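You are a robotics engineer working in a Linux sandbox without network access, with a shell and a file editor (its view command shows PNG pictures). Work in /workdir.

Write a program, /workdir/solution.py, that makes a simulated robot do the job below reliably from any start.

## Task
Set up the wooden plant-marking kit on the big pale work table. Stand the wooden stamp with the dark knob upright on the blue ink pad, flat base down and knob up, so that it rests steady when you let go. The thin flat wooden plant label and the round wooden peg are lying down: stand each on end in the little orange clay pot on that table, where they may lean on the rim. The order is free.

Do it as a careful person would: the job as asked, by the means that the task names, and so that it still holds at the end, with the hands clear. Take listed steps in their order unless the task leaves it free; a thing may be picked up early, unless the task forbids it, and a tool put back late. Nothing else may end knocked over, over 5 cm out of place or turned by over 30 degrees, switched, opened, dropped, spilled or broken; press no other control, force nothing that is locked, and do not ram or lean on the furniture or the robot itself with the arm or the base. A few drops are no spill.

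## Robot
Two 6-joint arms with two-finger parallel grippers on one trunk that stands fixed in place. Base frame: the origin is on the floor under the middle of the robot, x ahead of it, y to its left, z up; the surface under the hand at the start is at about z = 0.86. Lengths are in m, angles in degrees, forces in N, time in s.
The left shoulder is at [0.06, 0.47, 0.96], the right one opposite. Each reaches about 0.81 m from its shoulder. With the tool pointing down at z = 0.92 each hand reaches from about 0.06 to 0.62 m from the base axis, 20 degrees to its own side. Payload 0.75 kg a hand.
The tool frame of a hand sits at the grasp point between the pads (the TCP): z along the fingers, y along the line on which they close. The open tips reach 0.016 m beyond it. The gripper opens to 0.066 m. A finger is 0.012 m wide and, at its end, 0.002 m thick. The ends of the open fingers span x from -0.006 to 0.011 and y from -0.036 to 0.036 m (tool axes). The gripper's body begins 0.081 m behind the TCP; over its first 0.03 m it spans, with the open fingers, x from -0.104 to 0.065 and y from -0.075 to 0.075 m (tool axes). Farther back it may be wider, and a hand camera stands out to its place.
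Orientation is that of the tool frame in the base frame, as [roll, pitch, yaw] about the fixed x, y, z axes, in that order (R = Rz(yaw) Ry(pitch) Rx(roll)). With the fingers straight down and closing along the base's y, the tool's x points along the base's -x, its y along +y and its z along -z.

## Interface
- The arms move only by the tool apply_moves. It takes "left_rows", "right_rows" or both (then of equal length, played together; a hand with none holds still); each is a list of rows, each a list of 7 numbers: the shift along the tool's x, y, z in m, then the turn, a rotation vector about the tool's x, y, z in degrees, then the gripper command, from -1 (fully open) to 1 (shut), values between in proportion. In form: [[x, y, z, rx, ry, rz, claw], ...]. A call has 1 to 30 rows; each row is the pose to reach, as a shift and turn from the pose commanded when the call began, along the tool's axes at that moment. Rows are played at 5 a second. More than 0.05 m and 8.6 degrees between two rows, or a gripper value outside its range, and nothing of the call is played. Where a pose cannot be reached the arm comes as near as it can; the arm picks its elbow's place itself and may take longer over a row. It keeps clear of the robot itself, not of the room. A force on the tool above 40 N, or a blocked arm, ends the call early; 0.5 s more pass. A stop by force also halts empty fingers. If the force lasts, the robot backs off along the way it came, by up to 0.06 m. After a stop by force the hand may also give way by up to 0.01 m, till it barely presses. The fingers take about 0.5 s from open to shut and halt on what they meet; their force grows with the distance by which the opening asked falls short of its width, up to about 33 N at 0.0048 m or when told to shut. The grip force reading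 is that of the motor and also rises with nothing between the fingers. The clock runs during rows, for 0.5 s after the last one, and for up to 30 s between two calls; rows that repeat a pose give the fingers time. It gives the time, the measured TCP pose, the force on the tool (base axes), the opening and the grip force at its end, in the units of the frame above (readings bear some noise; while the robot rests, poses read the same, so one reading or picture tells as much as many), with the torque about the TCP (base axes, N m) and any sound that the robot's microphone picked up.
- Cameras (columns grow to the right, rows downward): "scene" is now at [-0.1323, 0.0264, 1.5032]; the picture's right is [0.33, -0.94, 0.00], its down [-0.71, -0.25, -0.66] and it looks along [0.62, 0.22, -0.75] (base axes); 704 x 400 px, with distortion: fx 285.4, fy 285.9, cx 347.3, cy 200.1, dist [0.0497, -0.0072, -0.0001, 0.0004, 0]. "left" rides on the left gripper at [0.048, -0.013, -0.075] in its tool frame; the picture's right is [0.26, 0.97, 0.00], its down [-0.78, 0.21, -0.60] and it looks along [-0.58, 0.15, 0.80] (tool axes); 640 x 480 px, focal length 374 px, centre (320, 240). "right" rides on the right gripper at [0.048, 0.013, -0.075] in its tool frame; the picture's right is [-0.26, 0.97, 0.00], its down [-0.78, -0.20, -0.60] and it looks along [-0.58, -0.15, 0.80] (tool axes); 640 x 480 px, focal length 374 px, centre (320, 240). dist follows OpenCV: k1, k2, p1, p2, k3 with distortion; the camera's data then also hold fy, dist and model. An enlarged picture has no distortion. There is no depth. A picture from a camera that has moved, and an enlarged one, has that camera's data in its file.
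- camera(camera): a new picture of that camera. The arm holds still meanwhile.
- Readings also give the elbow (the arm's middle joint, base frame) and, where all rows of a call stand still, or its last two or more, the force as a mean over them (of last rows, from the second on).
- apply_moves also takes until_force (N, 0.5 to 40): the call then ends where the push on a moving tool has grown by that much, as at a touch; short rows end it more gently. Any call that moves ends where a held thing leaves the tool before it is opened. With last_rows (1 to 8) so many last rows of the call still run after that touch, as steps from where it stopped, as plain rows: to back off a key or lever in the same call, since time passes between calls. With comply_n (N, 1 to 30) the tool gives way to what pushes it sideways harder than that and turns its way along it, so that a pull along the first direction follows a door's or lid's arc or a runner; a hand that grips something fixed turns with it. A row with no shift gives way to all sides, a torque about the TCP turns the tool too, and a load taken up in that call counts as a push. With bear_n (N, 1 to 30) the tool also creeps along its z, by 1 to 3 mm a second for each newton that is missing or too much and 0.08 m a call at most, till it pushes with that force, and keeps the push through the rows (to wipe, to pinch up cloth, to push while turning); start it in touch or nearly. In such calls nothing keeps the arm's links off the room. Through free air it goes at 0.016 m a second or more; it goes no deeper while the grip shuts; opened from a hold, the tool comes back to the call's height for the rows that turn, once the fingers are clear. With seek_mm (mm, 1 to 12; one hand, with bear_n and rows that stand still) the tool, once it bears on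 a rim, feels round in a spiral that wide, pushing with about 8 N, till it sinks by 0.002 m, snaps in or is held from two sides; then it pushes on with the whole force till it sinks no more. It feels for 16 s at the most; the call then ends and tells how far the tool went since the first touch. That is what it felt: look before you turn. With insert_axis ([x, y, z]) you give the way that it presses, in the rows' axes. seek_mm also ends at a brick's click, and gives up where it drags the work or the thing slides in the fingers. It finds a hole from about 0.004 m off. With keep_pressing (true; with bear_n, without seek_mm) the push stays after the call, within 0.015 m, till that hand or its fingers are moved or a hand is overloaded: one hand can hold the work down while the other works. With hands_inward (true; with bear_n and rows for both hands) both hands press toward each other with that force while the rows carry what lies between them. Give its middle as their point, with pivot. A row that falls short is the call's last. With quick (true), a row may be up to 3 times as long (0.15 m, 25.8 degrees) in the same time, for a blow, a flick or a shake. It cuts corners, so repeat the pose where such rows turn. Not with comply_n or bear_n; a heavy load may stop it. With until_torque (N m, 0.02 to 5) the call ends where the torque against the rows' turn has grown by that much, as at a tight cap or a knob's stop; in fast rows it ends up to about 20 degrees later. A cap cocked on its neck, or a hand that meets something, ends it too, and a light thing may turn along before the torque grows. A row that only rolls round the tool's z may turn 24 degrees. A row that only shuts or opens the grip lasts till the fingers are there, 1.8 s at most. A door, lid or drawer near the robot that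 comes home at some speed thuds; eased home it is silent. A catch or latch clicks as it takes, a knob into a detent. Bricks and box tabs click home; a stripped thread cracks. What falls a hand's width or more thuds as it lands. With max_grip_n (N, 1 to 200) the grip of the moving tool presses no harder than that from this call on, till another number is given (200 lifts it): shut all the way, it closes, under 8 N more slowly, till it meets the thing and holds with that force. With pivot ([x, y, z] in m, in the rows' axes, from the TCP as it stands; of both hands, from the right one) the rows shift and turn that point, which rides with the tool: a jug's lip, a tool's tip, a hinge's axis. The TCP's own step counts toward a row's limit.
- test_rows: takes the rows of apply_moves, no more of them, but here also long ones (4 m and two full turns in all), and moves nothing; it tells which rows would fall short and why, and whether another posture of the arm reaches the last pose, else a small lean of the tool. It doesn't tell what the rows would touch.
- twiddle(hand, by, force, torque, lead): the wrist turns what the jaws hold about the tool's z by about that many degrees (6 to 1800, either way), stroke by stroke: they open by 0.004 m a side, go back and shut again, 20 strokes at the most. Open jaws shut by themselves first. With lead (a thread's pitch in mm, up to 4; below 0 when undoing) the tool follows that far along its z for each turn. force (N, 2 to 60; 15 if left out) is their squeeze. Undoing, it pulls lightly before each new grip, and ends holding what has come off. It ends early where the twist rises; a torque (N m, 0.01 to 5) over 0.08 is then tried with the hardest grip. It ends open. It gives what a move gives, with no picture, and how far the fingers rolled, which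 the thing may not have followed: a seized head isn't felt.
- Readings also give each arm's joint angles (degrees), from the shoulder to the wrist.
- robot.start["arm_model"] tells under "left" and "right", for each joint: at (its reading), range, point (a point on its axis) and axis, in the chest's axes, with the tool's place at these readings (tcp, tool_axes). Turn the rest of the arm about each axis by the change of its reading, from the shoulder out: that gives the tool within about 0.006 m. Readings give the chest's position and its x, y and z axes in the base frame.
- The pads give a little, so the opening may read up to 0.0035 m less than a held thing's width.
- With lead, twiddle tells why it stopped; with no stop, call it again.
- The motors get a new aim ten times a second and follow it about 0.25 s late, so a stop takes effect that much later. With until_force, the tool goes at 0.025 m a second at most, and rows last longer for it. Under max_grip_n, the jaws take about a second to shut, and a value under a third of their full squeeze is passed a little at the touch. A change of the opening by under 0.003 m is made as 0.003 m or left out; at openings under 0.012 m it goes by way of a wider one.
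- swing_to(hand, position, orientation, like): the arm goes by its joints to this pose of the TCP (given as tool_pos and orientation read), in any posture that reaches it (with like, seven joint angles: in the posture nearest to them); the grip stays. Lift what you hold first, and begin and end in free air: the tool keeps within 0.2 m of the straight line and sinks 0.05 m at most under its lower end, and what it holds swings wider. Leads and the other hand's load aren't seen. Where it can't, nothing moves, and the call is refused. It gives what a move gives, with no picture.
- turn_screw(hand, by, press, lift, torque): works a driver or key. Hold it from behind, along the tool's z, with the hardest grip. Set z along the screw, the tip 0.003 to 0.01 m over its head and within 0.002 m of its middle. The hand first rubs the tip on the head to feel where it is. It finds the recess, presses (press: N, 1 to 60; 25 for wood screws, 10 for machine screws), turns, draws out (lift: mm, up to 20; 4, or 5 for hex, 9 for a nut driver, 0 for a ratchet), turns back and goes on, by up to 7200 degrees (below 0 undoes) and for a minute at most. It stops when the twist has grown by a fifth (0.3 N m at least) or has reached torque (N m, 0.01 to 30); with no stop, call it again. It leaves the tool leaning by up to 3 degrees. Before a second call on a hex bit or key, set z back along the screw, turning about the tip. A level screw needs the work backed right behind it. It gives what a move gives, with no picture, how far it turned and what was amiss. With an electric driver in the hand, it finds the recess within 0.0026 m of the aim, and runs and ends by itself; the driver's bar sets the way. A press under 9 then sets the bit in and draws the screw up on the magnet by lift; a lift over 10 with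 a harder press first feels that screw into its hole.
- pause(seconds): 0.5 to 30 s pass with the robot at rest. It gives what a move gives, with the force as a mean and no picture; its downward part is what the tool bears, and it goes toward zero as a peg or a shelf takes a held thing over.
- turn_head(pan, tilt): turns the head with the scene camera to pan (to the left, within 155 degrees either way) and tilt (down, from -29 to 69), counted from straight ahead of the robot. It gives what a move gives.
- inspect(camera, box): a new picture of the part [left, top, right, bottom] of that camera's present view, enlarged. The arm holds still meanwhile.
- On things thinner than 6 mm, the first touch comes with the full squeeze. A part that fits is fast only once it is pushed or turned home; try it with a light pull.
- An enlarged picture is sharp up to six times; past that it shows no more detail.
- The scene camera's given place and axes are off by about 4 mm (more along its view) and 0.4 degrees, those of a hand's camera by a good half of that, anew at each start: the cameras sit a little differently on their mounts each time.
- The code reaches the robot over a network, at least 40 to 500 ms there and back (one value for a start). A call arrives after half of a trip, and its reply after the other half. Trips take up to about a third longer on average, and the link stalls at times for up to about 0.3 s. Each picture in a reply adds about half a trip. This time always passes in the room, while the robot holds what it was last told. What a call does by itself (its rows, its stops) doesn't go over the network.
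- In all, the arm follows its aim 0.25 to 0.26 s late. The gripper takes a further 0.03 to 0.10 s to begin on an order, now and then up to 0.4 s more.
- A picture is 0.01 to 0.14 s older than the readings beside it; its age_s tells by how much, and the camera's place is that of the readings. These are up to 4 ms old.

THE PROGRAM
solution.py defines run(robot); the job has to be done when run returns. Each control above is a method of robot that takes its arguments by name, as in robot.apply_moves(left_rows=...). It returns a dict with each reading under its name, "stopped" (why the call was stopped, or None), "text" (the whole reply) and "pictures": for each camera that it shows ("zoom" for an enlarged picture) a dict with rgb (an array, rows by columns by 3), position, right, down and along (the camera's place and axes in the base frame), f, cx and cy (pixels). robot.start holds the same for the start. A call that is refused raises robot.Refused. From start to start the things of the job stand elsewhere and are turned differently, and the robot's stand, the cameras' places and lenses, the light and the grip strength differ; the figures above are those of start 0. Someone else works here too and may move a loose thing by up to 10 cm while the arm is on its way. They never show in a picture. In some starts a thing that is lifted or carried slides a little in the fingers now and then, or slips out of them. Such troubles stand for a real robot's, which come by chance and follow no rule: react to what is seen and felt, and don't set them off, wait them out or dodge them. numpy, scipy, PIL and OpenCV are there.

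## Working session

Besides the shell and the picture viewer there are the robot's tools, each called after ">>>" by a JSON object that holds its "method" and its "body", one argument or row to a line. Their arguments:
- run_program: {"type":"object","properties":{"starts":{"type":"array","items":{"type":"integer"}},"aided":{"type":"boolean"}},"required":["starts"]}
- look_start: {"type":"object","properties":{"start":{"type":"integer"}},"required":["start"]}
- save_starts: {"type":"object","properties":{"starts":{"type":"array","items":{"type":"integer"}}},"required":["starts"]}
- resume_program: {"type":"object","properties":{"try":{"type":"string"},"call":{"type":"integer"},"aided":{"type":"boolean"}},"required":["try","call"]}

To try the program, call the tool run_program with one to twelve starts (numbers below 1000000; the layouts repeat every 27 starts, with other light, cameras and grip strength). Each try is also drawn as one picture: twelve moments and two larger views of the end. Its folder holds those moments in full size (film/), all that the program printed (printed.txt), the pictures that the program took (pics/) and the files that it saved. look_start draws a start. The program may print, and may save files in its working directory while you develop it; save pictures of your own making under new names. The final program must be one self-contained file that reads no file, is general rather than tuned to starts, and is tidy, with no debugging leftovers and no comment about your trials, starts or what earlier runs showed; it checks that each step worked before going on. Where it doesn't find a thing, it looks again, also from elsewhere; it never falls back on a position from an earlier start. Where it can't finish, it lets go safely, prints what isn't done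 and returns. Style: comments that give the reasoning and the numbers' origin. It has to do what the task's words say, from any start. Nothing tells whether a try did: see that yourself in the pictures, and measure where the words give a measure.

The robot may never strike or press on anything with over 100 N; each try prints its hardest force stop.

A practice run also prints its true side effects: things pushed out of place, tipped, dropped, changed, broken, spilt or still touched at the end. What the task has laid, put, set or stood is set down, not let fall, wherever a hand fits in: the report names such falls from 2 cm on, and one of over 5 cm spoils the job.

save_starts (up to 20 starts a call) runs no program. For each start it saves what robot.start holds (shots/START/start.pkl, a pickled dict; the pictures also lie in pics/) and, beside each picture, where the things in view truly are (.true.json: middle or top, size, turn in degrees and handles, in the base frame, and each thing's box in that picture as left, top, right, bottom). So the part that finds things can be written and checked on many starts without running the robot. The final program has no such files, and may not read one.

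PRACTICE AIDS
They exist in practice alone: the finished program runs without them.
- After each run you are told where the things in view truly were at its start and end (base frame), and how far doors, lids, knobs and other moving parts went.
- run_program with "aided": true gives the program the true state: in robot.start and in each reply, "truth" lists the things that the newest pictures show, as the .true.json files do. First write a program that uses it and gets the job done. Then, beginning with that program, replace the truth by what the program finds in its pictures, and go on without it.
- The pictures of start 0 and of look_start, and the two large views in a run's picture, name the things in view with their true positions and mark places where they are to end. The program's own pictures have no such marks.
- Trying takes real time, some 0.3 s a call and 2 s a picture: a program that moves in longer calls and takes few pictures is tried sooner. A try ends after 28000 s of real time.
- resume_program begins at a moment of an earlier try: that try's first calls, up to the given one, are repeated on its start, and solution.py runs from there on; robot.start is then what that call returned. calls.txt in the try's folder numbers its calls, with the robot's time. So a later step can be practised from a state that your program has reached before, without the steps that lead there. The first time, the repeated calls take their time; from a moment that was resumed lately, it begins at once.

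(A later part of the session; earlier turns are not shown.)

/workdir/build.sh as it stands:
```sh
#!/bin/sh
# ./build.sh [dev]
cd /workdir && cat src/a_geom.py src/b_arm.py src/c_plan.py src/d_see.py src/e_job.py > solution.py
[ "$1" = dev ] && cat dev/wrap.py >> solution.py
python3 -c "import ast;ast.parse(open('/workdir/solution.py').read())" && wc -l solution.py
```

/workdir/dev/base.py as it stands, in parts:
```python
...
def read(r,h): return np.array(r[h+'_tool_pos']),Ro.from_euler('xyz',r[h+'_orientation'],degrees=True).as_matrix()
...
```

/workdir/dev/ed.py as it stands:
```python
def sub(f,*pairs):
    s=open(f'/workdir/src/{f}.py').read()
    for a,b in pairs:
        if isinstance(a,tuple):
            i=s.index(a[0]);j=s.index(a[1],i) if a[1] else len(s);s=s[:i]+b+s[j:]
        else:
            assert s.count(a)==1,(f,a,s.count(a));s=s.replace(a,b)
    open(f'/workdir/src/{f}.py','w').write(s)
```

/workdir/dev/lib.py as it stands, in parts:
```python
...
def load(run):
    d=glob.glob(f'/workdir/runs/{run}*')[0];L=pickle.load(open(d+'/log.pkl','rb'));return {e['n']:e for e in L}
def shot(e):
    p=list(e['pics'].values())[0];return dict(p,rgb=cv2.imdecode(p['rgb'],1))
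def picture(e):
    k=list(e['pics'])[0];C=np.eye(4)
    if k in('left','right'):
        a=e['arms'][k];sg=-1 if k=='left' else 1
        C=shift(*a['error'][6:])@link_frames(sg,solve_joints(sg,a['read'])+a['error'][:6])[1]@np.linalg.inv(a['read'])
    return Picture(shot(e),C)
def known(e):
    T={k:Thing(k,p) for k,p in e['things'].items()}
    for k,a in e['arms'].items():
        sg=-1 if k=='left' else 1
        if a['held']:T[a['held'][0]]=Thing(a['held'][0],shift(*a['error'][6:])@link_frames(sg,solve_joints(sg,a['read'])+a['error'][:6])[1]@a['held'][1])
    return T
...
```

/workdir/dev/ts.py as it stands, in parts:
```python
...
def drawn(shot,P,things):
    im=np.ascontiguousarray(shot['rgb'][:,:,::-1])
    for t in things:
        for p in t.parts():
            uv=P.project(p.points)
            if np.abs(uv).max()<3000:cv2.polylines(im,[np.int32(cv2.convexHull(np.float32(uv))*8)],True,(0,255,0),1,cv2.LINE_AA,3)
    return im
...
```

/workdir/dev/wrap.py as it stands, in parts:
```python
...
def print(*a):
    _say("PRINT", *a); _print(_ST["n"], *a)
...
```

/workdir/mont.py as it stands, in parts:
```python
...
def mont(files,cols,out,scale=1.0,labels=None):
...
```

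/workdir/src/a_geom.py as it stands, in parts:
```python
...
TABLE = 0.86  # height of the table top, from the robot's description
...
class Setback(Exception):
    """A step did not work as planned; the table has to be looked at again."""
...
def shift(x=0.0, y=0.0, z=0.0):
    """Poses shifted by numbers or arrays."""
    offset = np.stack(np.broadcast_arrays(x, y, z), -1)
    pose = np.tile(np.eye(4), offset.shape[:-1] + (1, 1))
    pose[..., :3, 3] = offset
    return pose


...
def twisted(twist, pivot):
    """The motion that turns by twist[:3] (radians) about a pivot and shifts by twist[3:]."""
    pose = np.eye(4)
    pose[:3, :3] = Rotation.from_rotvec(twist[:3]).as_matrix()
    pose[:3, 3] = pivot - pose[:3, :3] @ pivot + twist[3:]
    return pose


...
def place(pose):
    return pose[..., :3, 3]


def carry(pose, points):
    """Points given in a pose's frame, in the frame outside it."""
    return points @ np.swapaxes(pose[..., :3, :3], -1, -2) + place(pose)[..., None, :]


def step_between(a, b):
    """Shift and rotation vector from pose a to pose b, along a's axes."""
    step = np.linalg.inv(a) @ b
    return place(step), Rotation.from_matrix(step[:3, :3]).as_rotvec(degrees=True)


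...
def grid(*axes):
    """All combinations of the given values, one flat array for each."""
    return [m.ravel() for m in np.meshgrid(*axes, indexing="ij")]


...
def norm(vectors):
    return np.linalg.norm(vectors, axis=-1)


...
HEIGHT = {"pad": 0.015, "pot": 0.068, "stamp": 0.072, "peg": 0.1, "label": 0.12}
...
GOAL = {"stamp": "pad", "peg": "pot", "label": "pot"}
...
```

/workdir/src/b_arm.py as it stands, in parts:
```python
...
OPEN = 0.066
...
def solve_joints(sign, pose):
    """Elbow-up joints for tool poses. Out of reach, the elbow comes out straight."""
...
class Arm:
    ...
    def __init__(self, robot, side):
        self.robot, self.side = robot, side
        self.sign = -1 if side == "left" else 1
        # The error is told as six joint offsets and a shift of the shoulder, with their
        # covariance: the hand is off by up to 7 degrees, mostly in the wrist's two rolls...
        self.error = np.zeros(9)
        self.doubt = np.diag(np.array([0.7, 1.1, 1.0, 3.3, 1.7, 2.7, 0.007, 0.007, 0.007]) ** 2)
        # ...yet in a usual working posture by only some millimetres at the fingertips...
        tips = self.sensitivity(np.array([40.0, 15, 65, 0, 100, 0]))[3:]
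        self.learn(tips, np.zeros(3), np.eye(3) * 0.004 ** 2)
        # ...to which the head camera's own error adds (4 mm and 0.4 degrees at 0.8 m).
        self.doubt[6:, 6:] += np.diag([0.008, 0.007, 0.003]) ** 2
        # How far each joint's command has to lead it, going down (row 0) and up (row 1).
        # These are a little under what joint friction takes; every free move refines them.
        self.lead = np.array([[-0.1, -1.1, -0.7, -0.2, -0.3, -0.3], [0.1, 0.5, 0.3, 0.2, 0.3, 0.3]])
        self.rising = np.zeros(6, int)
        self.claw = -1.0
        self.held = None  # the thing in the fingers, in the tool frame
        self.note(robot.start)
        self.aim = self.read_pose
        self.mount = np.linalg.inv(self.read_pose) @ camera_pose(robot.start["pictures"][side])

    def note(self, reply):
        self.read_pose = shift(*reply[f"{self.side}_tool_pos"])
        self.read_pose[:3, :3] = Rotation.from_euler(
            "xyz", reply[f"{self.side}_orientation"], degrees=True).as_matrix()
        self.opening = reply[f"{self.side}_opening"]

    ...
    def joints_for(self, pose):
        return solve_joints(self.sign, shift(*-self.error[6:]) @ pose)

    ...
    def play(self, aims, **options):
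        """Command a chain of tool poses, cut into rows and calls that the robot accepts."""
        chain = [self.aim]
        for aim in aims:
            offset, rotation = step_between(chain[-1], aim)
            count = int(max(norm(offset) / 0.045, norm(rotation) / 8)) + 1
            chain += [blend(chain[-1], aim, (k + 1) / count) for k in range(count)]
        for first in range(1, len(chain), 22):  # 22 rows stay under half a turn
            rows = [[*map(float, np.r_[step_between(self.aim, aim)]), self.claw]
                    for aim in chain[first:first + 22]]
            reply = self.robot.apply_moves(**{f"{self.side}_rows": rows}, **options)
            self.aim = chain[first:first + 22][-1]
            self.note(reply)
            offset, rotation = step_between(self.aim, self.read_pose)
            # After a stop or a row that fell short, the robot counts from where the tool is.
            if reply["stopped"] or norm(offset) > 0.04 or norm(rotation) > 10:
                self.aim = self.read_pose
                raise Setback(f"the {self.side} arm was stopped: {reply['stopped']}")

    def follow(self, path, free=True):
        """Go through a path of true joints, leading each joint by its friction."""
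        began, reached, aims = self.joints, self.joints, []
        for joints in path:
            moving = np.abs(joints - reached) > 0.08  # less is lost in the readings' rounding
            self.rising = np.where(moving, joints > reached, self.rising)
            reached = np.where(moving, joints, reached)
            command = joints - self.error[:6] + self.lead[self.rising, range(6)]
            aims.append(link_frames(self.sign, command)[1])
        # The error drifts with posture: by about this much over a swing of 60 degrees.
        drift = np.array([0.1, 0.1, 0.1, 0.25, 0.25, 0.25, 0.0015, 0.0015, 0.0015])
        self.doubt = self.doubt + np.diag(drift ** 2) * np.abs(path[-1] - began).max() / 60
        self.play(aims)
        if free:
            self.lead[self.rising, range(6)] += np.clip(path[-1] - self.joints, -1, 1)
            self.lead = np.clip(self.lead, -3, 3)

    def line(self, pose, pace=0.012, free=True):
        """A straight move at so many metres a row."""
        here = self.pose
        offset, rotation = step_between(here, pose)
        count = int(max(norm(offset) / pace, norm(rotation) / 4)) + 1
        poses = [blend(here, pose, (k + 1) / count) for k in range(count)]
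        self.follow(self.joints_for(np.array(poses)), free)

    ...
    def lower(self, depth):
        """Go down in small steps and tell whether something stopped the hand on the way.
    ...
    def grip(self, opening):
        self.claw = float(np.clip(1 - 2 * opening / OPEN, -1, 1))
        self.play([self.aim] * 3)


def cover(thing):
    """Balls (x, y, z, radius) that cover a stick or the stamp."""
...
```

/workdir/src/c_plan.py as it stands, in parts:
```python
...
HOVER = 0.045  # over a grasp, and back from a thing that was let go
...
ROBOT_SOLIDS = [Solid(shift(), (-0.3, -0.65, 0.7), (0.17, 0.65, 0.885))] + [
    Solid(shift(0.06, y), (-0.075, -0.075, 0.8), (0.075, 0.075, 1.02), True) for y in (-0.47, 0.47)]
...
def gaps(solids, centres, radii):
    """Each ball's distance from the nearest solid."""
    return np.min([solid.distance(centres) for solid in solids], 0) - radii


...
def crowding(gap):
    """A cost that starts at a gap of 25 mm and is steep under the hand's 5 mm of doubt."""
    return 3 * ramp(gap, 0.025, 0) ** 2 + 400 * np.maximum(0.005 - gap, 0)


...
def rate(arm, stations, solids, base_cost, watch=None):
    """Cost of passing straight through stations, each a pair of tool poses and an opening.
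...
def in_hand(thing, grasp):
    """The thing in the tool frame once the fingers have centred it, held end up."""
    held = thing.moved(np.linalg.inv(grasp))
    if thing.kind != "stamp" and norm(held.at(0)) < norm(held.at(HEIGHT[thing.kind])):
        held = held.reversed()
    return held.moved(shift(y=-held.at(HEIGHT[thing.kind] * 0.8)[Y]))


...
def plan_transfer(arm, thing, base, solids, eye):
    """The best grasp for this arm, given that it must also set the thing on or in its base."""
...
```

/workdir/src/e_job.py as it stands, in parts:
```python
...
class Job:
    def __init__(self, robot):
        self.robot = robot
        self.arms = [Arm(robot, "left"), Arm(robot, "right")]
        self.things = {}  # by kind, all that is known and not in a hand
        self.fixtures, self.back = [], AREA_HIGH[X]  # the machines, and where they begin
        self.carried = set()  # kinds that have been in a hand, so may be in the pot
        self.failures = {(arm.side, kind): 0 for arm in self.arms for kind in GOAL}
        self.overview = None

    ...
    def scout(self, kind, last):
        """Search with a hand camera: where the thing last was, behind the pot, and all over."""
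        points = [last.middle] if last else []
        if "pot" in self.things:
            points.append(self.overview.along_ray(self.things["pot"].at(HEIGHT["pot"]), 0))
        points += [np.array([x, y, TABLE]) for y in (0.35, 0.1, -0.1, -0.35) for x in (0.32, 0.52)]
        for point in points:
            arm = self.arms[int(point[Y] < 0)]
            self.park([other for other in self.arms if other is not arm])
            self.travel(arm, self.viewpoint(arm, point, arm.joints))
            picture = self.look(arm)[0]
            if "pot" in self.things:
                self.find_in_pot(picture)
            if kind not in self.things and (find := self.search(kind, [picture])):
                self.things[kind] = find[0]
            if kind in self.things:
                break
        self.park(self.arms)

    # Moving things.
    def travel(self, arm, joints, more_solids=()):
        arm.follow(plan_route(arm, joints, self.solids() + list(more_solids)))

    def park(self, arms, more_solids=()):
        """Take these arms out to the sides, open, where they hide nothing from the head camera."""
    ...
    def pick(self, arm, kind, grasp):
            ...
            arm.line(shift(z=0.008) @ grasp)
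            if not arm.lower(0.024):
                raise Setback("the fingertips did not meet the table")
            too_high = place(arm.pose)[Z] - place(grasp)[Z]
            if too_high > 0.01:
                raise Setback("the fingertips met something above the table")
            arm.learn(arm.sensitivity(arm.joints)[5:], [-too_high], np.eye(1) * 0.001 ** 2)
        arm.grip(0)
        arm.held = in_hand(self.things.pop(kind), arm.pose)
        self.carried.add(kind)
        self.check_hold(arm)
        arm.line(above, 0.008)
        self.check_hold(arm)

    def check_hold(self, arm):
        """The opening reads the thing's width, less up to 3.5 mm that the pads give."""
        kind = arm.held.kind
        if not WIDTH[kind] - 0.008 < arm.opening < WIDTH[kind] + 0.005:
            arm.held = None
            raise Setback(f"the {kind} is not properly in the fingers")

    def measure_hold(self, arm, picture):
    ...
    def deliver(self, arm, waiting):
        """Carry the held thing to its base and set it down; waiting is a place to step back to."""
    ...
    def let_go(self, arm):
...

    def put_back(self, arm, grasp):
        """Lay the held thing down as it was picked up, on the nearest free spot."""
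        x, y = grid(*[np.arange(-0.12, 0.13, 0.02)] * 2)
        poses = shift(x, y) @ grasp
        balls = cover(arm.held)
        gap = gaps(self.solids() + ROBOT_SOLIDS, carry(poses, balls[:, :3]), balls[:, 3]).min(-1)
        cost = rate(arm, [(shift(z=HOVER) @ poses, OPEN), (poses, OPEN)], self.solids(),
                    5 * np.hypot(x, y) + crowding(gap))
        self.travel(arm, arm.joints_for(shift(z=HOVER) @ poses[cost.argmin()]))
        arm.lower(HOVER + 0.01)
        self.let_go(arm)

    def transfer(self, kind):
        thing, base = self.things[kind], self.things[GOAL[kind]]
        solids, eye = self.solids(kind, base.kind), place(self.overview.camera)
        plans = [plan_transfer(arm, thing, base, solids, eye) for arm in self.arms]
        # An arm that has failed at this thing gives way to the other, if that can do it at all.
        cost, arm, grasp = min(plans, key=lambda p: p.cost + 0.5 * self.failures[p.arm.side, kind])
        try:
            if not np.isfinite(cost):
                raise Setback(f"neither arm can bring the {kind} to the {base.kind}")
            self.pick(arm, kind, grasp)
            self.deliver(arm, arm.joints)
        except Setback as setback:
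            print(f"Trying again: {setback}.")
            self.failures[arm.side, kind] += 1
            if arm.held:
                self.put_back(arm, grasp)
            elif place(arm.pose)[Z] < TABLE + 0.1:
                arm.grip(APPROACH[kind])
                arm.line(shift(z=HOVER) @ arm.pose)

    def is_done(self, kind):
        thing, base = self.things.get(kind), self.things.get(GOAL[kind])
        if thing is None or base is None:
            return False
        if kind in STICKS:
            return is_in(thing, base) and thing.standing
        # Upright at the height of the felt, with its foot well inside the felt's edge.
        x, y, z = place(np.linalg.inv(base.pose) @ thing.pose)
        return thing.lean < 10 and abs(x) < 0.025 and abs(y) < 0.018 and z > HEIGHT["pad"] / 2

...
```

View /workdir/v/a.png

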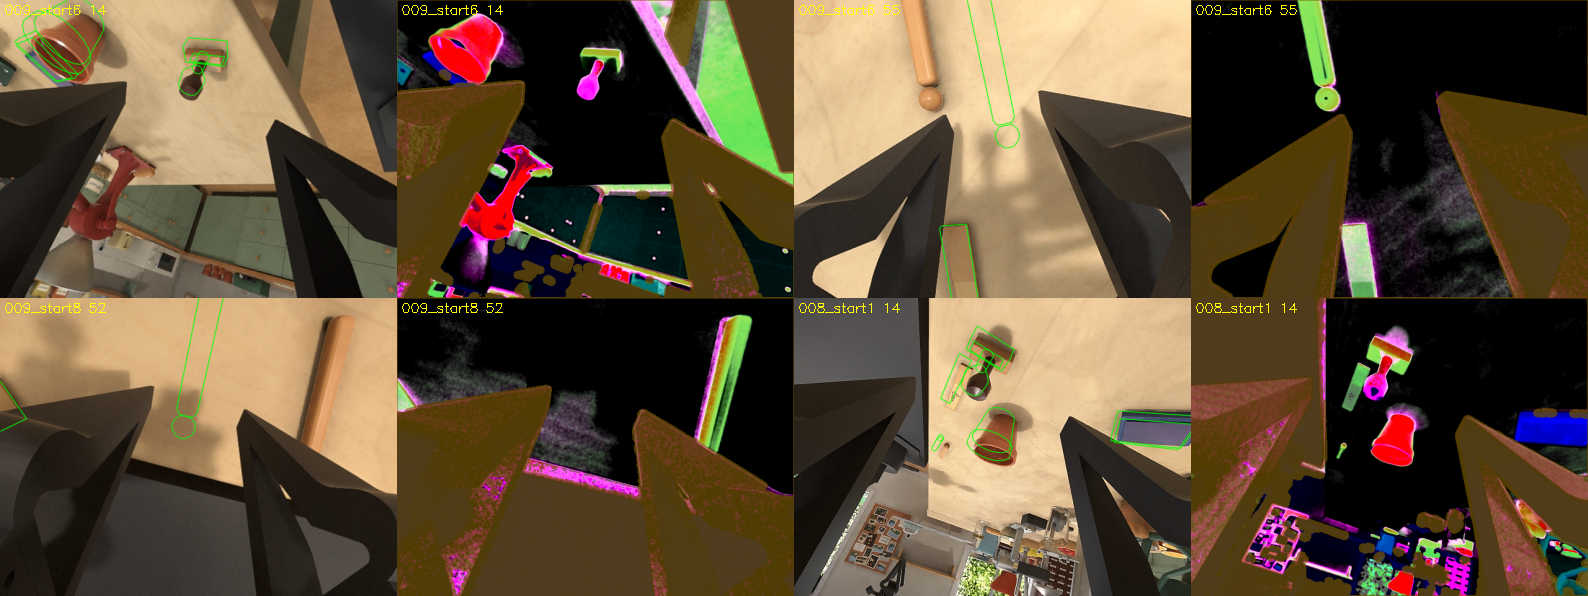

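```bash
cd /workdir; cat > /tmp/a.py <<'E'
exec(open('dev/lib.py').read())
np.set_printoptions(precision=4,suppress=True,linewidth=200)
L=load('009_start8')
for n in range(85,98):
    e=L[n];r=e['rep']
    if 'right_rows' in e['kw']:print(n,len(e['kw']['right_rows']),np.array(e['kw']['right_rows'][-1]),r['right_tool_pos'],r['right_orientation'],r['right_wrist_force'],r['right_joint angles'],[k for k in r if 'right' not in k and 'left' not in k])
ims=[]
for n in (88,89):
    e=L[n];P=picture(e);ims.append(drawn(shot(e),P,known(e).values()))
mont(ims,2,'v/a.png',0.8)
E
python3 /tmp/a.py; ls runs/009_start8 runs/009_start8/film; sed -n 70,80p runs/009_start8/events.txt | cut -c1-200
```

```text
85 6 [ 0.016  -0.002  -0.0457 -0.1946 -0.0271  0.1246  1.    ] [0.2394, 0.048, 0.9063] [-179.3, -18.6, 10.1] [-0.4, -0.1, -9.1] [76.9, 36.5, 0.0, 67.0, -18.0, 69.2, -108.0] ['stopped', 'clock', 'chest position', 'chest axes', 'head pan, tilt', 'truth']
86 22 [  0.1596  -0.0591  -0.0602  32.076  -51.7535  81.5159   1.    ] [0.3577, 0.1266, 1.0395] [-165.1, 53.5, -60.8] [-16.3, -21.8, -4.3] [53.0, 42.4, 0.0, 45.1, 45.3, 58.5, -71.2] ['stopped', 'clock', 'chest position', 'chest axes', 'head pan, tilt', 'truth']
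87 3 [ 0.0087 -0.0413 -0.0028  4.0534 -7.8917 11.4656  1.    ] [0.3991, 0.1323, 1.0406] [-177.1, 63.3, -79.7] [-16.9, -19.5, -3.2] [49.7, 46.2, 0.0, 42.6, 55.0, 53.4, -67.9] ['stopped', 'clock', 'chest position', 'chest axes', 'head pan, tilt', 'truth']
90 1 [-0.0159 -0.0007 -0.0177  0.7595 -1.454  -0.9345  1.    ] [0.4049, 0.1286, 1.0345] [-178.8, 63.3, -82.0] [23.9, 26.5, 2.1] [49.1, 46.2, 0.0, 43.9, 55.8, 52.9, -68.4] ['stopped', 'clock', 'chest position', 'chest axes', 'head pan, tilt', 'truth']
91 1 [ 0.0042  0.0056 -0.0008 -1.557   0.5876 -0.077   1.    ] [0.4011, 0.124, 1.0336] [-179.6, 63.1, -81.6] [21.0, 25.1, 0.7] [48.8, 45.3, 0.0, 45.6, 56.6, 53.8, -69.7] ['stopped', 'clock', 'chest position', 'chest axes', 'head pan, tilt', 'truth']
92 1 [-0.0074 -0.0044 -0.0014  1.6356 -0.2733 -0.671   1.    ] [0.4038, 0.1238, 1.0344] [-178.5, 62.8, -81.3] [2.6, 1.2, -7.8] [48.8, 45.2, 0.0, 45.5, 55.8, 53.3, -69.3] ['stopped', 'clock', 'chest position', 'chest axes', 'head pan, tilt', 'truth']
93 22 [  0.1082   0.1734   0.007  -30.606   53.0411 -81.0342   1.    ] [0.2417, 0.065, 0.9645] [-166.8, -13.3, -3.2] [0.8, 2.0, 4.4] [74.7, 32.4, 0.0, 62.9, -10.6, 69.1, -101.2] ['stopped', 'clock', 'chest position', 'chest axes', 'head pan, tilt', 'truth']
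94 3 [ -0.004    0.0154   0.0109  -5.2598   5.7762 -12.7695   1.    ] [0.2396, 0.0527, 0.9491] [-175.8, -20.8, 9.0] [1.4, 3.2, 4.7] [77.3, 32.9, 0.0, 65.7, -18.7, 70.4, -107.9] ['stopped', 'clock', 'chest position', 'chest axes', 'head pan, tilt', 'truth']
95 1 [ 0.0045 -0.001  -0.0126  1.4722  0.6875  1.4251  1.    ] [0.2389, 0.0502, 0.9436] [-176.3, -20.7, 8.9] [4.5, 22.0, 1.4] [77.4, 32.9, 0.0, 66.7, -19.0, 70.0, -107.3] ['stopped', 'clock', 'chest position', 'chest axes', 'head pan, tilt', 'truth']
96 1 [ 0.0055 -0.0074 -0.006   1.5809  0.7967 -0.4127  1.    ] [0.2398, 0.0533, 0.9477] [-175.6, -21.4, 8.9] [-0.5, -2.8, -5.5] [77.5, 32.8, 0.0, 66.1, -19.4, 69.8, -107.3] ['stopped', 'clock', 'chest position', 'chest axes', 'head pan, tilt', 'truth']
97 1 [-0.0006 -0.0016 -0.0043  0.1153 -0.0137 -0.2618  1.    ] [0.2373, 0.0564, 0.9525] [-175.1, -21.6, 9.1] [-0.3, 1.1, -5.6] [77.8, 32.8, 0.0, 65.3, -19.3, 70.0, -107.5] ['stopped', 'clock', 'chest position', 'chest axes', 'head pan, tilt', 'truth']
runs/009_start8:
calls.txt
events.txt
film
film.png
log.pkl
pics
printed.txt
solution.py

runs/009_start8/film:
00_0s.png
01_12s.png
02_28s.png
03_55s.png
04_74s.png
05_101s.png
06_119s.png
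07_142s.png
08_172s.png
09_217s.png
10_258s.png
11_288s.png
 94 143.4 travel right [  77.   35.   67.  -19.   71. -109.] miss [ 0.3 -2.7 -0.8 -0.8  0.5  0.6] open 0.0108
 97 146.4 lower True [-2.3  3.7  3.4] mm [ 0.8 -0.7  0.4] deg F [-0.3, 1.1, -5.6]
 98 147.9 grip 0.030 -> 0.0298 0.1 N
101 159.4 travel right [-22. -26.  96.   0. 110. -22.] miss [-7.5 -2.5  3.4  6.4 -0.4 -6.4] open 0.0298
102 160.9 grip 0.066 -> 0.0658 0.2 N
105 160.9 find pad [541.1 213.2 867.5] lean 0
105 160.9 find pot [403.9 117.  894. ] lean 0
106 160.9 find stamp [541.9 213.9 911. ] lean 0
107 160.9 find peg [272.4  58.6 867. ] lean 90
107 160.9 find label [246.8 268.5 862. ] lean 90
107 160.9 plan_transfer left peg cost 1.5 tilt 20
```

View /workdir/v/a.png

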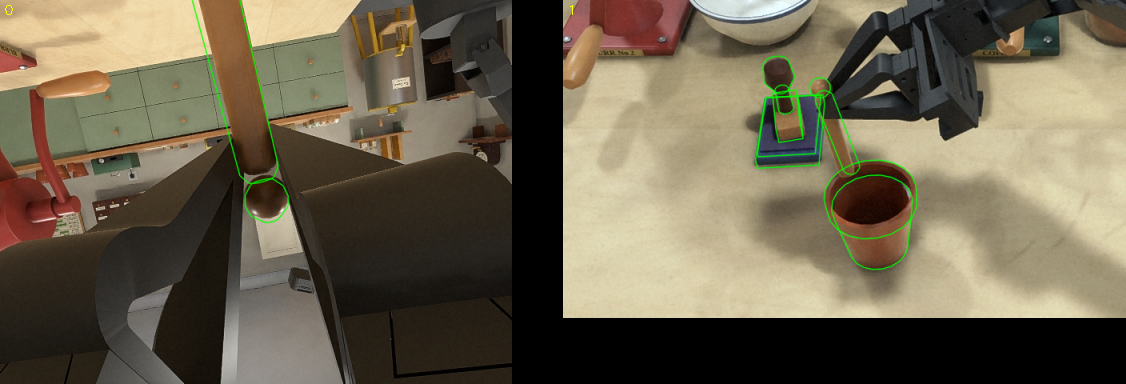

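```bash
cd /workdir; cat > /tmp/a.py <<'E'
exec(open('dev/lib.py').read())
np.set_printoptions(precision=1,suppress=True,linewidth=200)
def rp(r,s):
    T=shift(*r[s+'_tool_pos']);T[:3,:3]=Rotation.from_euler('xyz',r[s+'_orientation'],degrees=True).as_matrix();return T
run=sys.argv[1];side=sys.argv[2];sg=-1 if side=='left' else 1
L=load(run);aim=rp(pickle.load(open(f'shots/{run.split("start")[1]}/start.pkl','rb')),side)
for n,e in L.items():
    rows=e['kw'].get(side+'_rows')
    if rows:
        r=np.array(rows[-1]);aim=aim@twisted(np.r_[np.radians(r[3:6]),r[:3]],np.zeros(3));R=rp(e['rep'],side)
        print(n,len(rows),(place(aim)-place(R))*1000,solve_joints(sg,aim)-solve_joints(sg,R),solve_joints(sg,R),e['rep'][side+'_wrist_force'])
E
python3 /tmp/a.py 009_start8 right | head -60
```

```text
2 4 [-5.5  1.2  1.1] [ 0.1 -1.1  0.5 -0.4  0.3 -0.1] [-23.  -25.6  95.2   0.2 110.2 -23. ] [9.9, -3.0, 9.1]
63 22 [-2.6  2.1 -4.1] [ 0.1  0.3  0.5  1.2 -0.7 -1. ] [ 55.3  -4.3 108.9   4.7  46.  -47.7] [0.0, 0.4, 7.5]
64 2 [-2.4  0.  -3.4] [-0.2 -0.1  0.9  1.6 -1.1 -1.4] [ 62.7  -1.9 109.7   4.8  40.5 -49.6] [1.9, 1.5, 7.6]
66 19 [-1.5  3.5  4. ] [ 0.1 -0.2 -0.5  0.5 -0.3 -0.5] [  77.1   35.9   65.7  -19.6   70.7 -108.1] [-4.5, -21.8, -3.1]
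67 3 [-1.9  2.9  4. ] [ 0.  -0.2 -0.5  0.7 -0.1 -0.5] [  77.1   35.9   65.8  -19.8   70.4 -108.2] [0.2, 0.8, 4.0]
69 3 [-3.5  1.  -0.3] [ 0.1 -0.3  0.5  0.9 -0.7 -0. ] [  77.    36.9   69.5  -18.3   65.9 -106.6] [0.5, 3.4, 5.9]
70 1 [-1.6  3.  10.8] [ 0.  -1.2  0.1  0.6 -0.5 -0.5] [  77.1   37.    68.6  -18.6   66.5 -106.9] [-3.1, -13.4, -0.7]
72 1 [-2.  -0.4  0.5] [ 0.  -0.5  0.7  0.5 -0.6  0.2] [  77.    37.4   69.5  -18.1   65.2 -106.8] [0.6, 3.4, 5.9]
73 1 [-0.8 -0.5  8.8] [-0.1 -1.4  0.8  0.4 -0.5 -0.1] [  77.1   37.4   69.7  -18.3   65.1 -106.3] [2.1, 6.6, 1.4]
74 1 [-0.6  1.9 13.6] [-0.1 -1.7  0.3  0.7 -0.4 -0.7] [  77.1   37.5   70.3  -18.8   65.1 -106.4] [2.8, 14.4, 1.3]
75 1 [ 0.4  4.5 19. ] [-0.1 -1.8 -0.4  0.6 -0.1 -0. ] [  77.    37.4   70.3  -18.6   64.9 -107.3] [-2.5, -8.0, -5.4]
76 1 [-0.   2.9  3.8] [-0.1 -0.3 -0.2  0.6 -0.5  0.2] [  77.    37.4   70.   -18.7   64.4 -106.6] [-2.2, -7.2, 3.2]
77 1 [-0.9  0.1  1.1] [-0.1 -0.4  0.5  0.5 -0.6  0.3] [  77.    37.7   70.   -18.6   64.1 -106.5] [-2.2, -3.5, 3.1]
78 1 [-0.8  1.   0.7] [-0.1 -0.3  0.3  0.5 -0.6  0.1] [  77.    37.8   70.5  -18.6   63.8 -106.2] [0.4, 5.0, 6.0]
79 1 [-0.8  1.3  1.9] [-0.1 -0.4  0.4  0.5 -0.8  0.1] [  77.    38.1   70.6  -18.6   63.5 -106.1] [-1.8, -5.2, 4.9]
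80 1 [-1.   0.4 -0.2] [-0.1 -0.3  0.6  0.4 -0.8  0.2] [  77.    38.2   70.6  -18.7   63.3 -106. ] [-0.6, 2.2, 5.3]
81 1 [-1.1  0.2 -2.6] [-0.1 -0.2  0.8  0.4 -1.1  0.2] [  77.    38.2   70.6  -18.7   63.2 -105.8] [0.3, 7.5, 10.1]
82 1 [-1.2 -0.  -5.1] [-0.1 -0.   1.   0.4 -1.5  0.3] [  77.    38.2   70.6  -18.8   63.2 -105.8] [-1.2, 6.5, 14.7]
83 1 [-0.5  2.3 14.3] [-0.1 -1.8  0.4  0.7 -0.6 -0.3] [  77.    38.1   70.8  -18.9   63.  -105.7] [1.8, 15.5, 3.0]
84 3 [-1.2  2.3 14.2] [-0.  -1.7  0.3  0.6 -0.4 -0.3] [  76.9   38.    70.9  -18.9   62.8 -105.7] [2.0, 14.5, 1.7]
85 6 [-0.4  3.8 29.4] [-0.1 -2.6 -0.9  0.7  0.6 -0.5] [  76.9   36.4   67.2  -18.    69.2 -107.9] [-0.4, -0.1, -9.1]
86 22 [0.5 0.4 8.9] [-0.1 -0.9  0.9  1.4 -1.2 -0.4] [ 53.   42.3  45.3  45.4  58.4 -71.2] [-16.3, -21.8, -4.3]
87 3 [ 1.1 -0.6  8.6] [-0.2 -0.8  0.8  1.5 -0.8 -0.4] [ 49.6  46.1  42.9  55.1  53.4 -68. ] [-16.9, -19.5, -3.2]
90 1 [-3.2 -6.1 36.7] [-0.3 -3.9  1.9  1.9 -0.6 -1.3] [ 49.   46.1  44.   55.8  52.9 -68.4] [23.9, 26.5, 2.1]
91 1 [-4.5 -4.5 33.8] [-0.1 -3.3  1.1  1.4 -0.1 -0.7] [ 48.8  45.1  45.8  56.7  53.8 -69.8] [21.0, 25.1, 0.7]
92 1 [-3.3 -2.  40.5] [ 0.1 -3.2  0.1  1.1 -0.7 -0.3] [ 48.8  45.1  45.6  55.9  53.3 -69.3] [2.6, 1.2, -7.8]
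93 22 [-3.5 -0.9  0.1] [ 0.2 -0.4  0.7  0.4 -0.2 -0.1] [  74.7   32.3   62.9  -10.6   69.2 -101.2] [0.8, 2.0, 4.4]
94 3 [-2.8 -1.   0.8] [ 0.2 -0.6  0.8  0.3 -0.4 -0.2] [  77.3   32.8   65.7  -18.7   70.5 -107.9] [1.4, 3.2, 4.7]
95 1 [-2.4  1.4 19.7] [ 0.1 -2.2  0.3  0.4 -0.5  0.4] [  77.4   32.8   66.7  -18.9   70.1 -107.3] [4.5, 22.0, 1.4]
96 1 [-1.5  5.3 24. ] [ 0.  -2.1 -0.7  0.7 -0.6 -0.4] [  77.5   32.7   66.2  -19.3   69.8 -107.3] [-0.5, -2.8, -5.5]
97 1 [-1.4  2.9 23.1] [-0.  -2.1 -0.5  0.7 -0.3 -0.5] [  77.8   32.7   65.5  -19.3   70.  -107.5] [-0.3, 1.1, -5.6]
98 3 [-1.5  2.3 22.7] [-0.  -2.1 -0.4  0.6 -0.2 -0.2] [  77.8   32.7   65.4  -19.2   69.9 -107.7] [3.3, 15.0, -1.5]
99 6 [-2.8 -2.2 29.3] [ 0.1 -3.  -0.3  0.6 -0.1 -0.5] [  79.9   27.1   62.1  -19.6   75.6 -107.8] [1.1, 0.1, -9.4]
100 22 [-4.  -5.   6.5] [-0.9 -1.4  0.3  0.7  0.2 -0.2] [ 22.4  -6.2  83.9  -4.   92.9 -61.3] [14.1, 6.0, 7.5]
101 18 [-4.5  2.4  0.8] [ 0.1 -1.   0.5 -0.1  0.2  0.4] [-30.1 -28.5  99.2   7.7 109.3 -27.6] [9.4, -4.5, 8.5]
102 3 [-2.9  1.6  1.4] [ 0.2 -0.7  0.2 -0.2  0.2  0.2] [-30.2 -28.8  99.6   7.8 109.3 -27.4] [8.1, -3.6, 9.0]
```

```bash
cd /workdir; grep -rih "short\|stopp" runs/00[1-5]*/printed.txt | cut -c1-400 | sort | uniq -c | sort -rn | head -12; grep -h STOPPED runs/*/events.txt | head
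```

```text
      1 {'stopped': None, 'text': 'left hand would fall short: row 2 (row 2: the arm is stretched; short by 0.327 m and 0.0 degrees; no clear posture reaches the last pose from here)', 'left hand would fall short': 'row 2 (row 2: the arm is stretched; short by 0.327 m and 0.0 degrees; no clear posture reaches the last pose from here)', 'truth': [{'name': 'rubber stamp', 'centre': [0.306, 0.234, 0.896], 's
      1 stopped in row 3 (left hand): the force on the tool changed by as much as was asked; the commanded pose now lies on the row's line, as far along as the tool got
      1 left t 29.8 cmd [0.42 0.33 0.86] err mm [-1.9 -0.1 72.8] deg [-0.2  0.2 -0.3] F [-4.9, 2.1, -2.4] open 0.033 0.1 stop stopped in row 3 (left hand): the force on the tool changed by as much as was asked; the commanded pose now lies on the row's line, as far along as the tool got []
      1 left t 27.5 cmd [0.42  0.33  0.852] err mm [ 2.1 -2.1 24.7] deg [-0.9 -1.3 -0.4] F [-1.0, 0.9, 3.1] open 0.033 0.0 stop stopped in row 1 (left hand): the force on the tool passed its limit at 49 N (the readings are from after the stop); the commanded pose is now the measured one []
      1 dict_keys(['stopped', 'text', 'clock', 'left_tool_pos', 'left_orientation', 'left_wrist_force', 'left_wrist_torque', 'left_opening', 'left_grasp_force', 'left_joint angles', 'left_elbow', 'right_tool_pos', 'right_orientation', 'right_wrist_force', 'right_wrist_torque', 'right_opening', 'right_grasp_force', 'right_joint angles', 'right_elbow', "left joints allow a turn about the tool's z of", 'ches
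```

```bash
cd /workdir; cat > solution.py <<'E'
import numpy as np
def show(t,r):
    print(t,r['stopped'],{k:v for k,v in r.items() if k.startswith('left') and k not in('left_elbow','left_wrist_torque','left_grasp_force','left_opening')}, [k for k in r if 'short' in k]); print('   TEXT',r['text'][:330].replace('\n',' | '))
def run(robot):
    r=robot.apply_moves(left_rows=[[0.04*k,0,0,0,0,0,-1] for k in range(1,7)]);show('a',r)
    r=robot.apply_moves(left_rows=[[0,0.01*k,-0.04*k,0,0,0,-1] for k in range(1,8)]);show('up',r)
    r=robot.apply_moves(left_rows=[[0,0,0,0,0,0,-1]]);show('still',r)
    r=robot.apply_moves(left_rows=[[0,0,0.02,0,0,0,-1]]);show('down2cm',r)
    try:
        r=robot.swing_to(hand='left',position=r['left_tool_pos'],orientation=r['left_orientation']);show('swing',r)
        r=robot.apply_moves(left_rows=[[0,0,0,0,0,0,-1]]);show('still',r)
        r=robot.swing_to(hand='left',position=[0.3,0.18,1.11],orientation=[180,0,180]);show('swing',r)
        r=robot.apply_moves(left_rows=[[0,0.03*k,0,0,0,0,-1] for k in range(1,8)]);show('into other',r)
        r=robot.apply_moves(left_rows=[[0,0,0,0,0,0,-1]]);show('still',r)
        r=robot.apply_moves(left_rows=[[0,-0.02,0,0,0,0,-1]]);show('back2',r)
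    except robot.Refused as e: print('refused',e)
E
```

```text
(no output)
```

>>> {"method": "run_program", "body": {
  "starts": [0],
  "aided": true
}}

```text
start 0: the program ran to its end; ended at 13 s after 10 calls; force stops 0; side effects: none; picture: runs/010_start0/film.png
truly, at the start (base frame, m): rubber stamp middle [0.306, 0.234, 0.896], turned -30.0 degrees; ink pad middle [0.546, 0.146, 0.867], turned -108.0 degrees; dolly peg middle [0.368, -0.087, 0.867], turned 133.0 degrees; seedling pot middle [0.358, 0.096, 0.894], turned 80.0 degrees; plant label middle [0.258, -0.02, 0.862], turned -145.0 degrees; coffee mill crank middle [0.619, -0.04, 1.051], turned to 0.0 degrees (shut 0.0, open 360.0); grain mill crank middle [0.597, 0.357, 0.965], turned to 0.0 degrees (shut 0.0, open 360.0)
truly, at the end (base frame, m): rubber stamp middle [0.306, 0.234, 0.896], turned -30.0 degrees; ink pad middle [0.546, 0.146, 0.867], turned -108.0 degrees; dolly peg middle [0.368, -0.087, 0.867], turned 133.0 degrees; seedling pot middle [0.358, 0.096, 0.894], turned 80.0 degrees; plant label middle [0.258, -0.02, 0.862], turned -145.0 degrees; grain mill crank middle [0.597, 0.357, 0.965], turned to 0.0 degrees (shut 0.0, open 360.0); coffee mill crank middle [0.619, -0.04, 1.051], turned to 0.0 degrees (shut 0.0, open 360.0)
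truly, parts that move: coffee mill crank turns from 0 (shut) to 360 (open) degrees: 0 at the start, 0 to 0 on the way, 0 at the end; grain mill crank turns from 0 (shut) to 360 (open) degrees: 0 at the start, 0 to 0 on the way, 0 at the end
0599, 0.460
swing None {'left_tool_pos': [0.298, 0.1795, 1.1101], 'left_orientation': [179.5, -0.1, -179.8], 'left_wrist_force': [-0.1, -1.2, 7.7], 'left_joint angles': [50.8, 4.4, 0.0, 75.0, -0.2, 101.1, 50.9]} []
   TEXT clock: 8.7 | left_tool_pos: [0.298, 0.1795, 1.1101] | left_orientation: [179.5, -0.1, -179.8] | left_wrist_force: [-0.1, -1.2, 7.7] | left_wrist_torque: [0.34, 0.27, 0.01] | left_opening: 0.066 | left_grasp_force: 0.1 | left_joint angles: [50.8, 4.4, 0.0, 75.0, -0.2, 101.1, 50.9] | left_elbow: [0.1119, 0.4061, 1.2549] | right_tool_pos: [0.2837, -
into other None {'left_tool_pos': [0.3056, 0.3852, 1.1043], 'left_orientation': [179.6, -1.2, 179.9], 'left_wrist_force': [12.9, -4.7, 6.0], 'left_joint angles': [19.0, -17.5, 0.0, 99.8, 0.1, 98.9, 18.8], "left joints allow a turn about the tool's z of": [190.0, -150.0]} []
   TEXT clock: 10.8 | left_tool_pos: [0.3056, 0.3852, 1.1043] | left_orientation: [179.6, -1.2, 179.9] | left_wrist_force: [12.9, -4.7, 6.0] | left_wrist_torque: [-0.23, -0.34, 0.0] | left_opening: 0.066 | left_grasp_force: 0.2 | left_joint angles: [19.0, -17.5, 0.0, 99.8, 0.1, 98.9, 18.8] | left_elbow: [0.029, 0.4811, 1.2638] | right_tool_pos: [0.2836, 
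still None {'left_tool_pos': [0.3051, 0.3869, 1.1036], 'left_orientation': [179.6, -1.3, -179.9], 'left_wrist_force': [12.7, -5.9, 6.3], 'left_mean force': [12.6, -5.4, 6.08], 'left_joint angles': [18.7, -17.6, 0.0, 100.0, 0.1, 98.9, 18.7], "left joints allow a turn about the tool's z of": [190.0, -150.0]} []
   TEXT clock: 11.7 | left_tool_pos: [0.3051, 0.3869, 1.1036] | left_orientation: [179.6, -1.3, -179.9] | left_wrist_force: [12.7, -5.9, 6.3] | left_mean force: [12.6, -5.4, 6.08] | left_wrist_torque: [-0.13, -0.24, 0.01] | left_opening: 0.066 | left_grasp_force: 0.1 | left_joint angles: [18.7, -17.6, 0.0, 100.0, 0.1, 98.9, 18.7] | left_elbow: [0.0278, 0
back2 None {'left_tool_pos': [0.2991, 0.371, 1.1038], 'left_orientation': [179.5, -1.3, -179.9], 'left_wrist_force': [-4.6, 2.4, -8.5], 'left_joint angles': [22.5, -17.6, 0.0, 100.1, 0.1, 98.9, 22.6], "left joints allow a turn about the tool's z of": [190.0, -150.0]} []
   TEXT clock: 12.6 | left_tool_pos: [0.2991, 0.371, 1.1038] | left_orientation: [179.5, -1.3, -179.9] | left_wrist_force: [-4.6, 2.4, -8.5] | left_wrist_torque: [0.02, 0.15, -0.04] | left_opening: 0.066 | left_grasp_force: 0.0 | left_joint angles: [22.5, -17.6, 0.0, 100.1, 0.1, 98.9, 22.6] | left_elbow: [0.0289, 0.4831, 1.2639] | right_tool_pos: [0.2836
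```

```bash
cd /workdir; ./build.sh; grep -v TEXT runs/010_start0/printed.txt | cut -c1-520 | head -8
```

```text
1361 solution.py
a None {'left_tool_pos': [0.0661, 0.1765, 1.1133], 'left_orientation': [178.8, 0.3, -180.0], 'left_wrist_force': [0.5, -14.3, 7.3], 'left_joint angles': [89.0, -11.0, 0.0, 91.9, -0.3, 100.3, 89.0], "left joints allow a turn about the tool's z of": [260.0, -80.0]} []
up None {'left_tool_pos': [0.0635, 0.2122, 1.2412], 'left_orientation': [-179.9, 0.4, 179.9], 'left_wrist_force': [-0.6, 11.1, -16.2], 'left_joint angles': [89.5, -8.6, 0.0, 62.8, -0.4, 125.7, 89.1], 'left hand out of reach, approached as far as the arm can': 'row 4 (row 4: joint 5 at its end (1 is at the shoulder); short by 0.038 m and 0.0 degrees)', "left joints allow a turn about the tool's z of": [260.0, -80.0]} []
still None {'left_tool_pos': [0.0635, 0.2122, 1.2415], 'left_orientation': [-179.8, 0.4, 179.9], 'left_wrist_force': [-1.2, 11.3, -15.7], 'left_mean force': [-1.42, 10.92, -16.69], 'left_joint angles': [89.5, -8.6, 0.0, 62.7, -0.4, 125.7, 89.1], "left joints allow a turn about the tool's z of": [260.0, -80.0]} []
down2cm None {'left_tool_pos': [0.0645, 0.205, 1.2169], 'left_orientation': [178.7, 0.4, 179.9], 'left_wrist_force': [-0.7, -14.1, 15.1], 'left_joint angles': [89.3, -9.3, 0.0, 69.1, -0.4, 121.5, 89.0], "left joints allow a turn about the tool's z of": [260.0, -80.0]} []
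swing None {'left_tool_pos': [0.0645, 0.2052, 1.2157], 'left_orientation': [178.6, 0.3, 179.9], 'left_wrist_force': [-0.1, 6.1, -6.2], 'left_joint angles': [89.3, -9.4, 0.0, 69.5, -0.4, 121.3, 88.9]} []
still None {'left_tool_pos': [0.0645, 0.2052, 1.2157], 'left_orientation': [178.6, 0.3, 179.9], 'left_wrist_force': [-0.5, 6.3, -6.4], 'left_mean force': [0.62, 6.28, -6.18], 'left_joint angles': [89.3, -9.4, 0.0, 69.5, -0.4, 121.3, 88.9], "left joints allow a turn about the tool's z of": [260.0, -80.0]} []
swing None {'left_tool_pos': [0.298, 0.1795, 1.1101], 'left_orientation': [179.5, -0.1, -179.8], 'left_wrist_force': [-0.1, -1.2, 7.7], 'left_joint angles': [50.8, 4.4, 0.0, 75.0, -0.2, 101.1, 50.9]} []
into other None {'left_tool_pos': [0.3056, 0.3852, 1.1043], 'left_orientation': [179.6, -1.2, 179.9], 'left_wrist_force': [12.9, -4.7, 6.0], 'left_joint angles': [19.0, -17.5, 0.0, 99.8, 0.1, 98.9, 18.8], "left joints allow a turn about the tool's z of": [190.0, -150.0]} []
```

```bash
cd /workdir; cat > /tmp/e.py <<'E'
exec(open('dev/ed.py').read())
sub('b_arm',
(('            offset, rotation = step_between(self.aim, self.read_pose)','    def follow'),
'''            offset, rotation = step_between(self.aim, self.read_pose)
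            # Friction alone leaves a stretched arm up to 45 mm behind its aim.
            short = any("out of reach" in name for name in reply) or norm(offset) > 0.07
            if reply["stopped"] or short or norm(rotation) > 12:
                self.halt(reply)
                raise Setback(f"the {self.side} arm was stopped ({reply['stopped'] or 'short'})")

    def halt(self, reply):
        """Aim at where the tool is, so that rows count from a known pose again."""
        self.aim = self.read_pose
        if not reply["stopped"]:  # a stop by force has done that already
            self.note(self.robot.swing_to(hand=self.side, position=reply[f"{self.side}_tool_pos"],
                                          orientation=reply[f"{self.side}_orientation"]))

'''),
('np.clip(self.lead, -3, 3)','np.clip(self.lead, -4, 4)'),
('''        self.held = None  # the thing in the fingers, in the tool frame
''','''        self.held = None  # the thing in the fingers, in the tool frame
        self.taken_at = None  # the tool's pose when it took that thing
'''))
sub('e_job',
('''        arm.held = in_hand(self.things.pop(kind), arm.pose)
''','''        arm.held, arm.taken_at = in_hand(self.things.pop(kind), arm.pose), arm.pose
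'''),
('''            arm.held = None
            raise Setback(f"the {kind} is not properly in the fingers")
''','''            if arm.opening < 0.001:  # even the label held by its faces reads more
                arm.held = None
            raise Setback(f"the {kind} is not properly in the fingers")
'''),
(('    def put_back','    def is_done'),
'''    def put_back(self, arm):
        """Lay the held thing down as it was picked up, on the nearest free spot."""
        x, y = grid(*[np.arange(-0.12, 0.13, 0.02)] * 2)
        poses = shift(x, y) @ arm.taken_at
        balls = cover(arm.held)
        gap = gaps(self.solids() + ROBOT_SOLIDS, carry(poses, balls[:, :3]), balls[:, 3]).min(-1)
        cost = rate(arm, [(shift(z=HOVER) @ poses, OPEN), (poses, OPEN)], self.solids(),
                    5 * np.hypot(x, y) + crowding(gap))
        spot = poses[cost.argmin()]
        if norm(place(arm.pose) - place(arm.taken_at)) > 0.01:  # else it is not lifted yet
            self.travel(arm, arm.joints_for(shift(z=HOVER) @ spot))
            arm.line(shift(z=HOVER - 0.01) @ spot)
            arm.lower(HOVER + HEIGHT["pad"])
        self.let_go(arm)

    def free(self, arm):
        """After a setback: put down what the hand holds, or lift it out from among the things."""
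        if arm.held and arm.opening > 0.001:
            self.put_back(arm)
        elif place(arm.pose)[Z] < TABLE + 0.06:
            arm.grip(max(arm.opening, 0.04))
            arm.line(shift(z=HOVER) @ arm.pose)
        arm.held = None

    def transfer(self, kind):
        thing, base = self.things[kind], self.things[GOAL[kind]]
        solids, eye = self.solids(kind, base.kind), place(self.overview.camera)
        plans = [plan_transfer(arm, thing, base, solids, eye) for arm in self.arms]
        # An arm that has tried this thing before gives way to the other, if that is nearly as fit.
        cost, arm, grasp = min(plans, key=lambda p: p.cost + 0.5 * self.tries[p.arm.side, kind])
        self.tries[arm.side, kind] += 1
        if not np.isfinite(cost):
            raise Setback(f"neither arm can bring the {kind} to the {base.kind}")
        self.pick(arm, kind, grasp)
        self.deliver(arm, arm.joints)

'''),
('''                self.park(self.arms)
                if self.overview is None:''','''                for arm in self.arms:
                    self.free(arm)
                self.park(self.arms)
                if self.overview is None:'''),
('''            except Setback as setback:
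                print(f"Trying again: {setback}.")
        return''','''            except (Setback, self.robot.Refused) as setback:
                print(f"Trying again: {setback}.")
        return'''))
s=open('src/e_job.py').read().replace('self.failures','self.tries');open('src/e_job.py','w').write(s)
E
python3 /tmp/e.py; ./build.sh dev
```

```text
1442 solution.py
```

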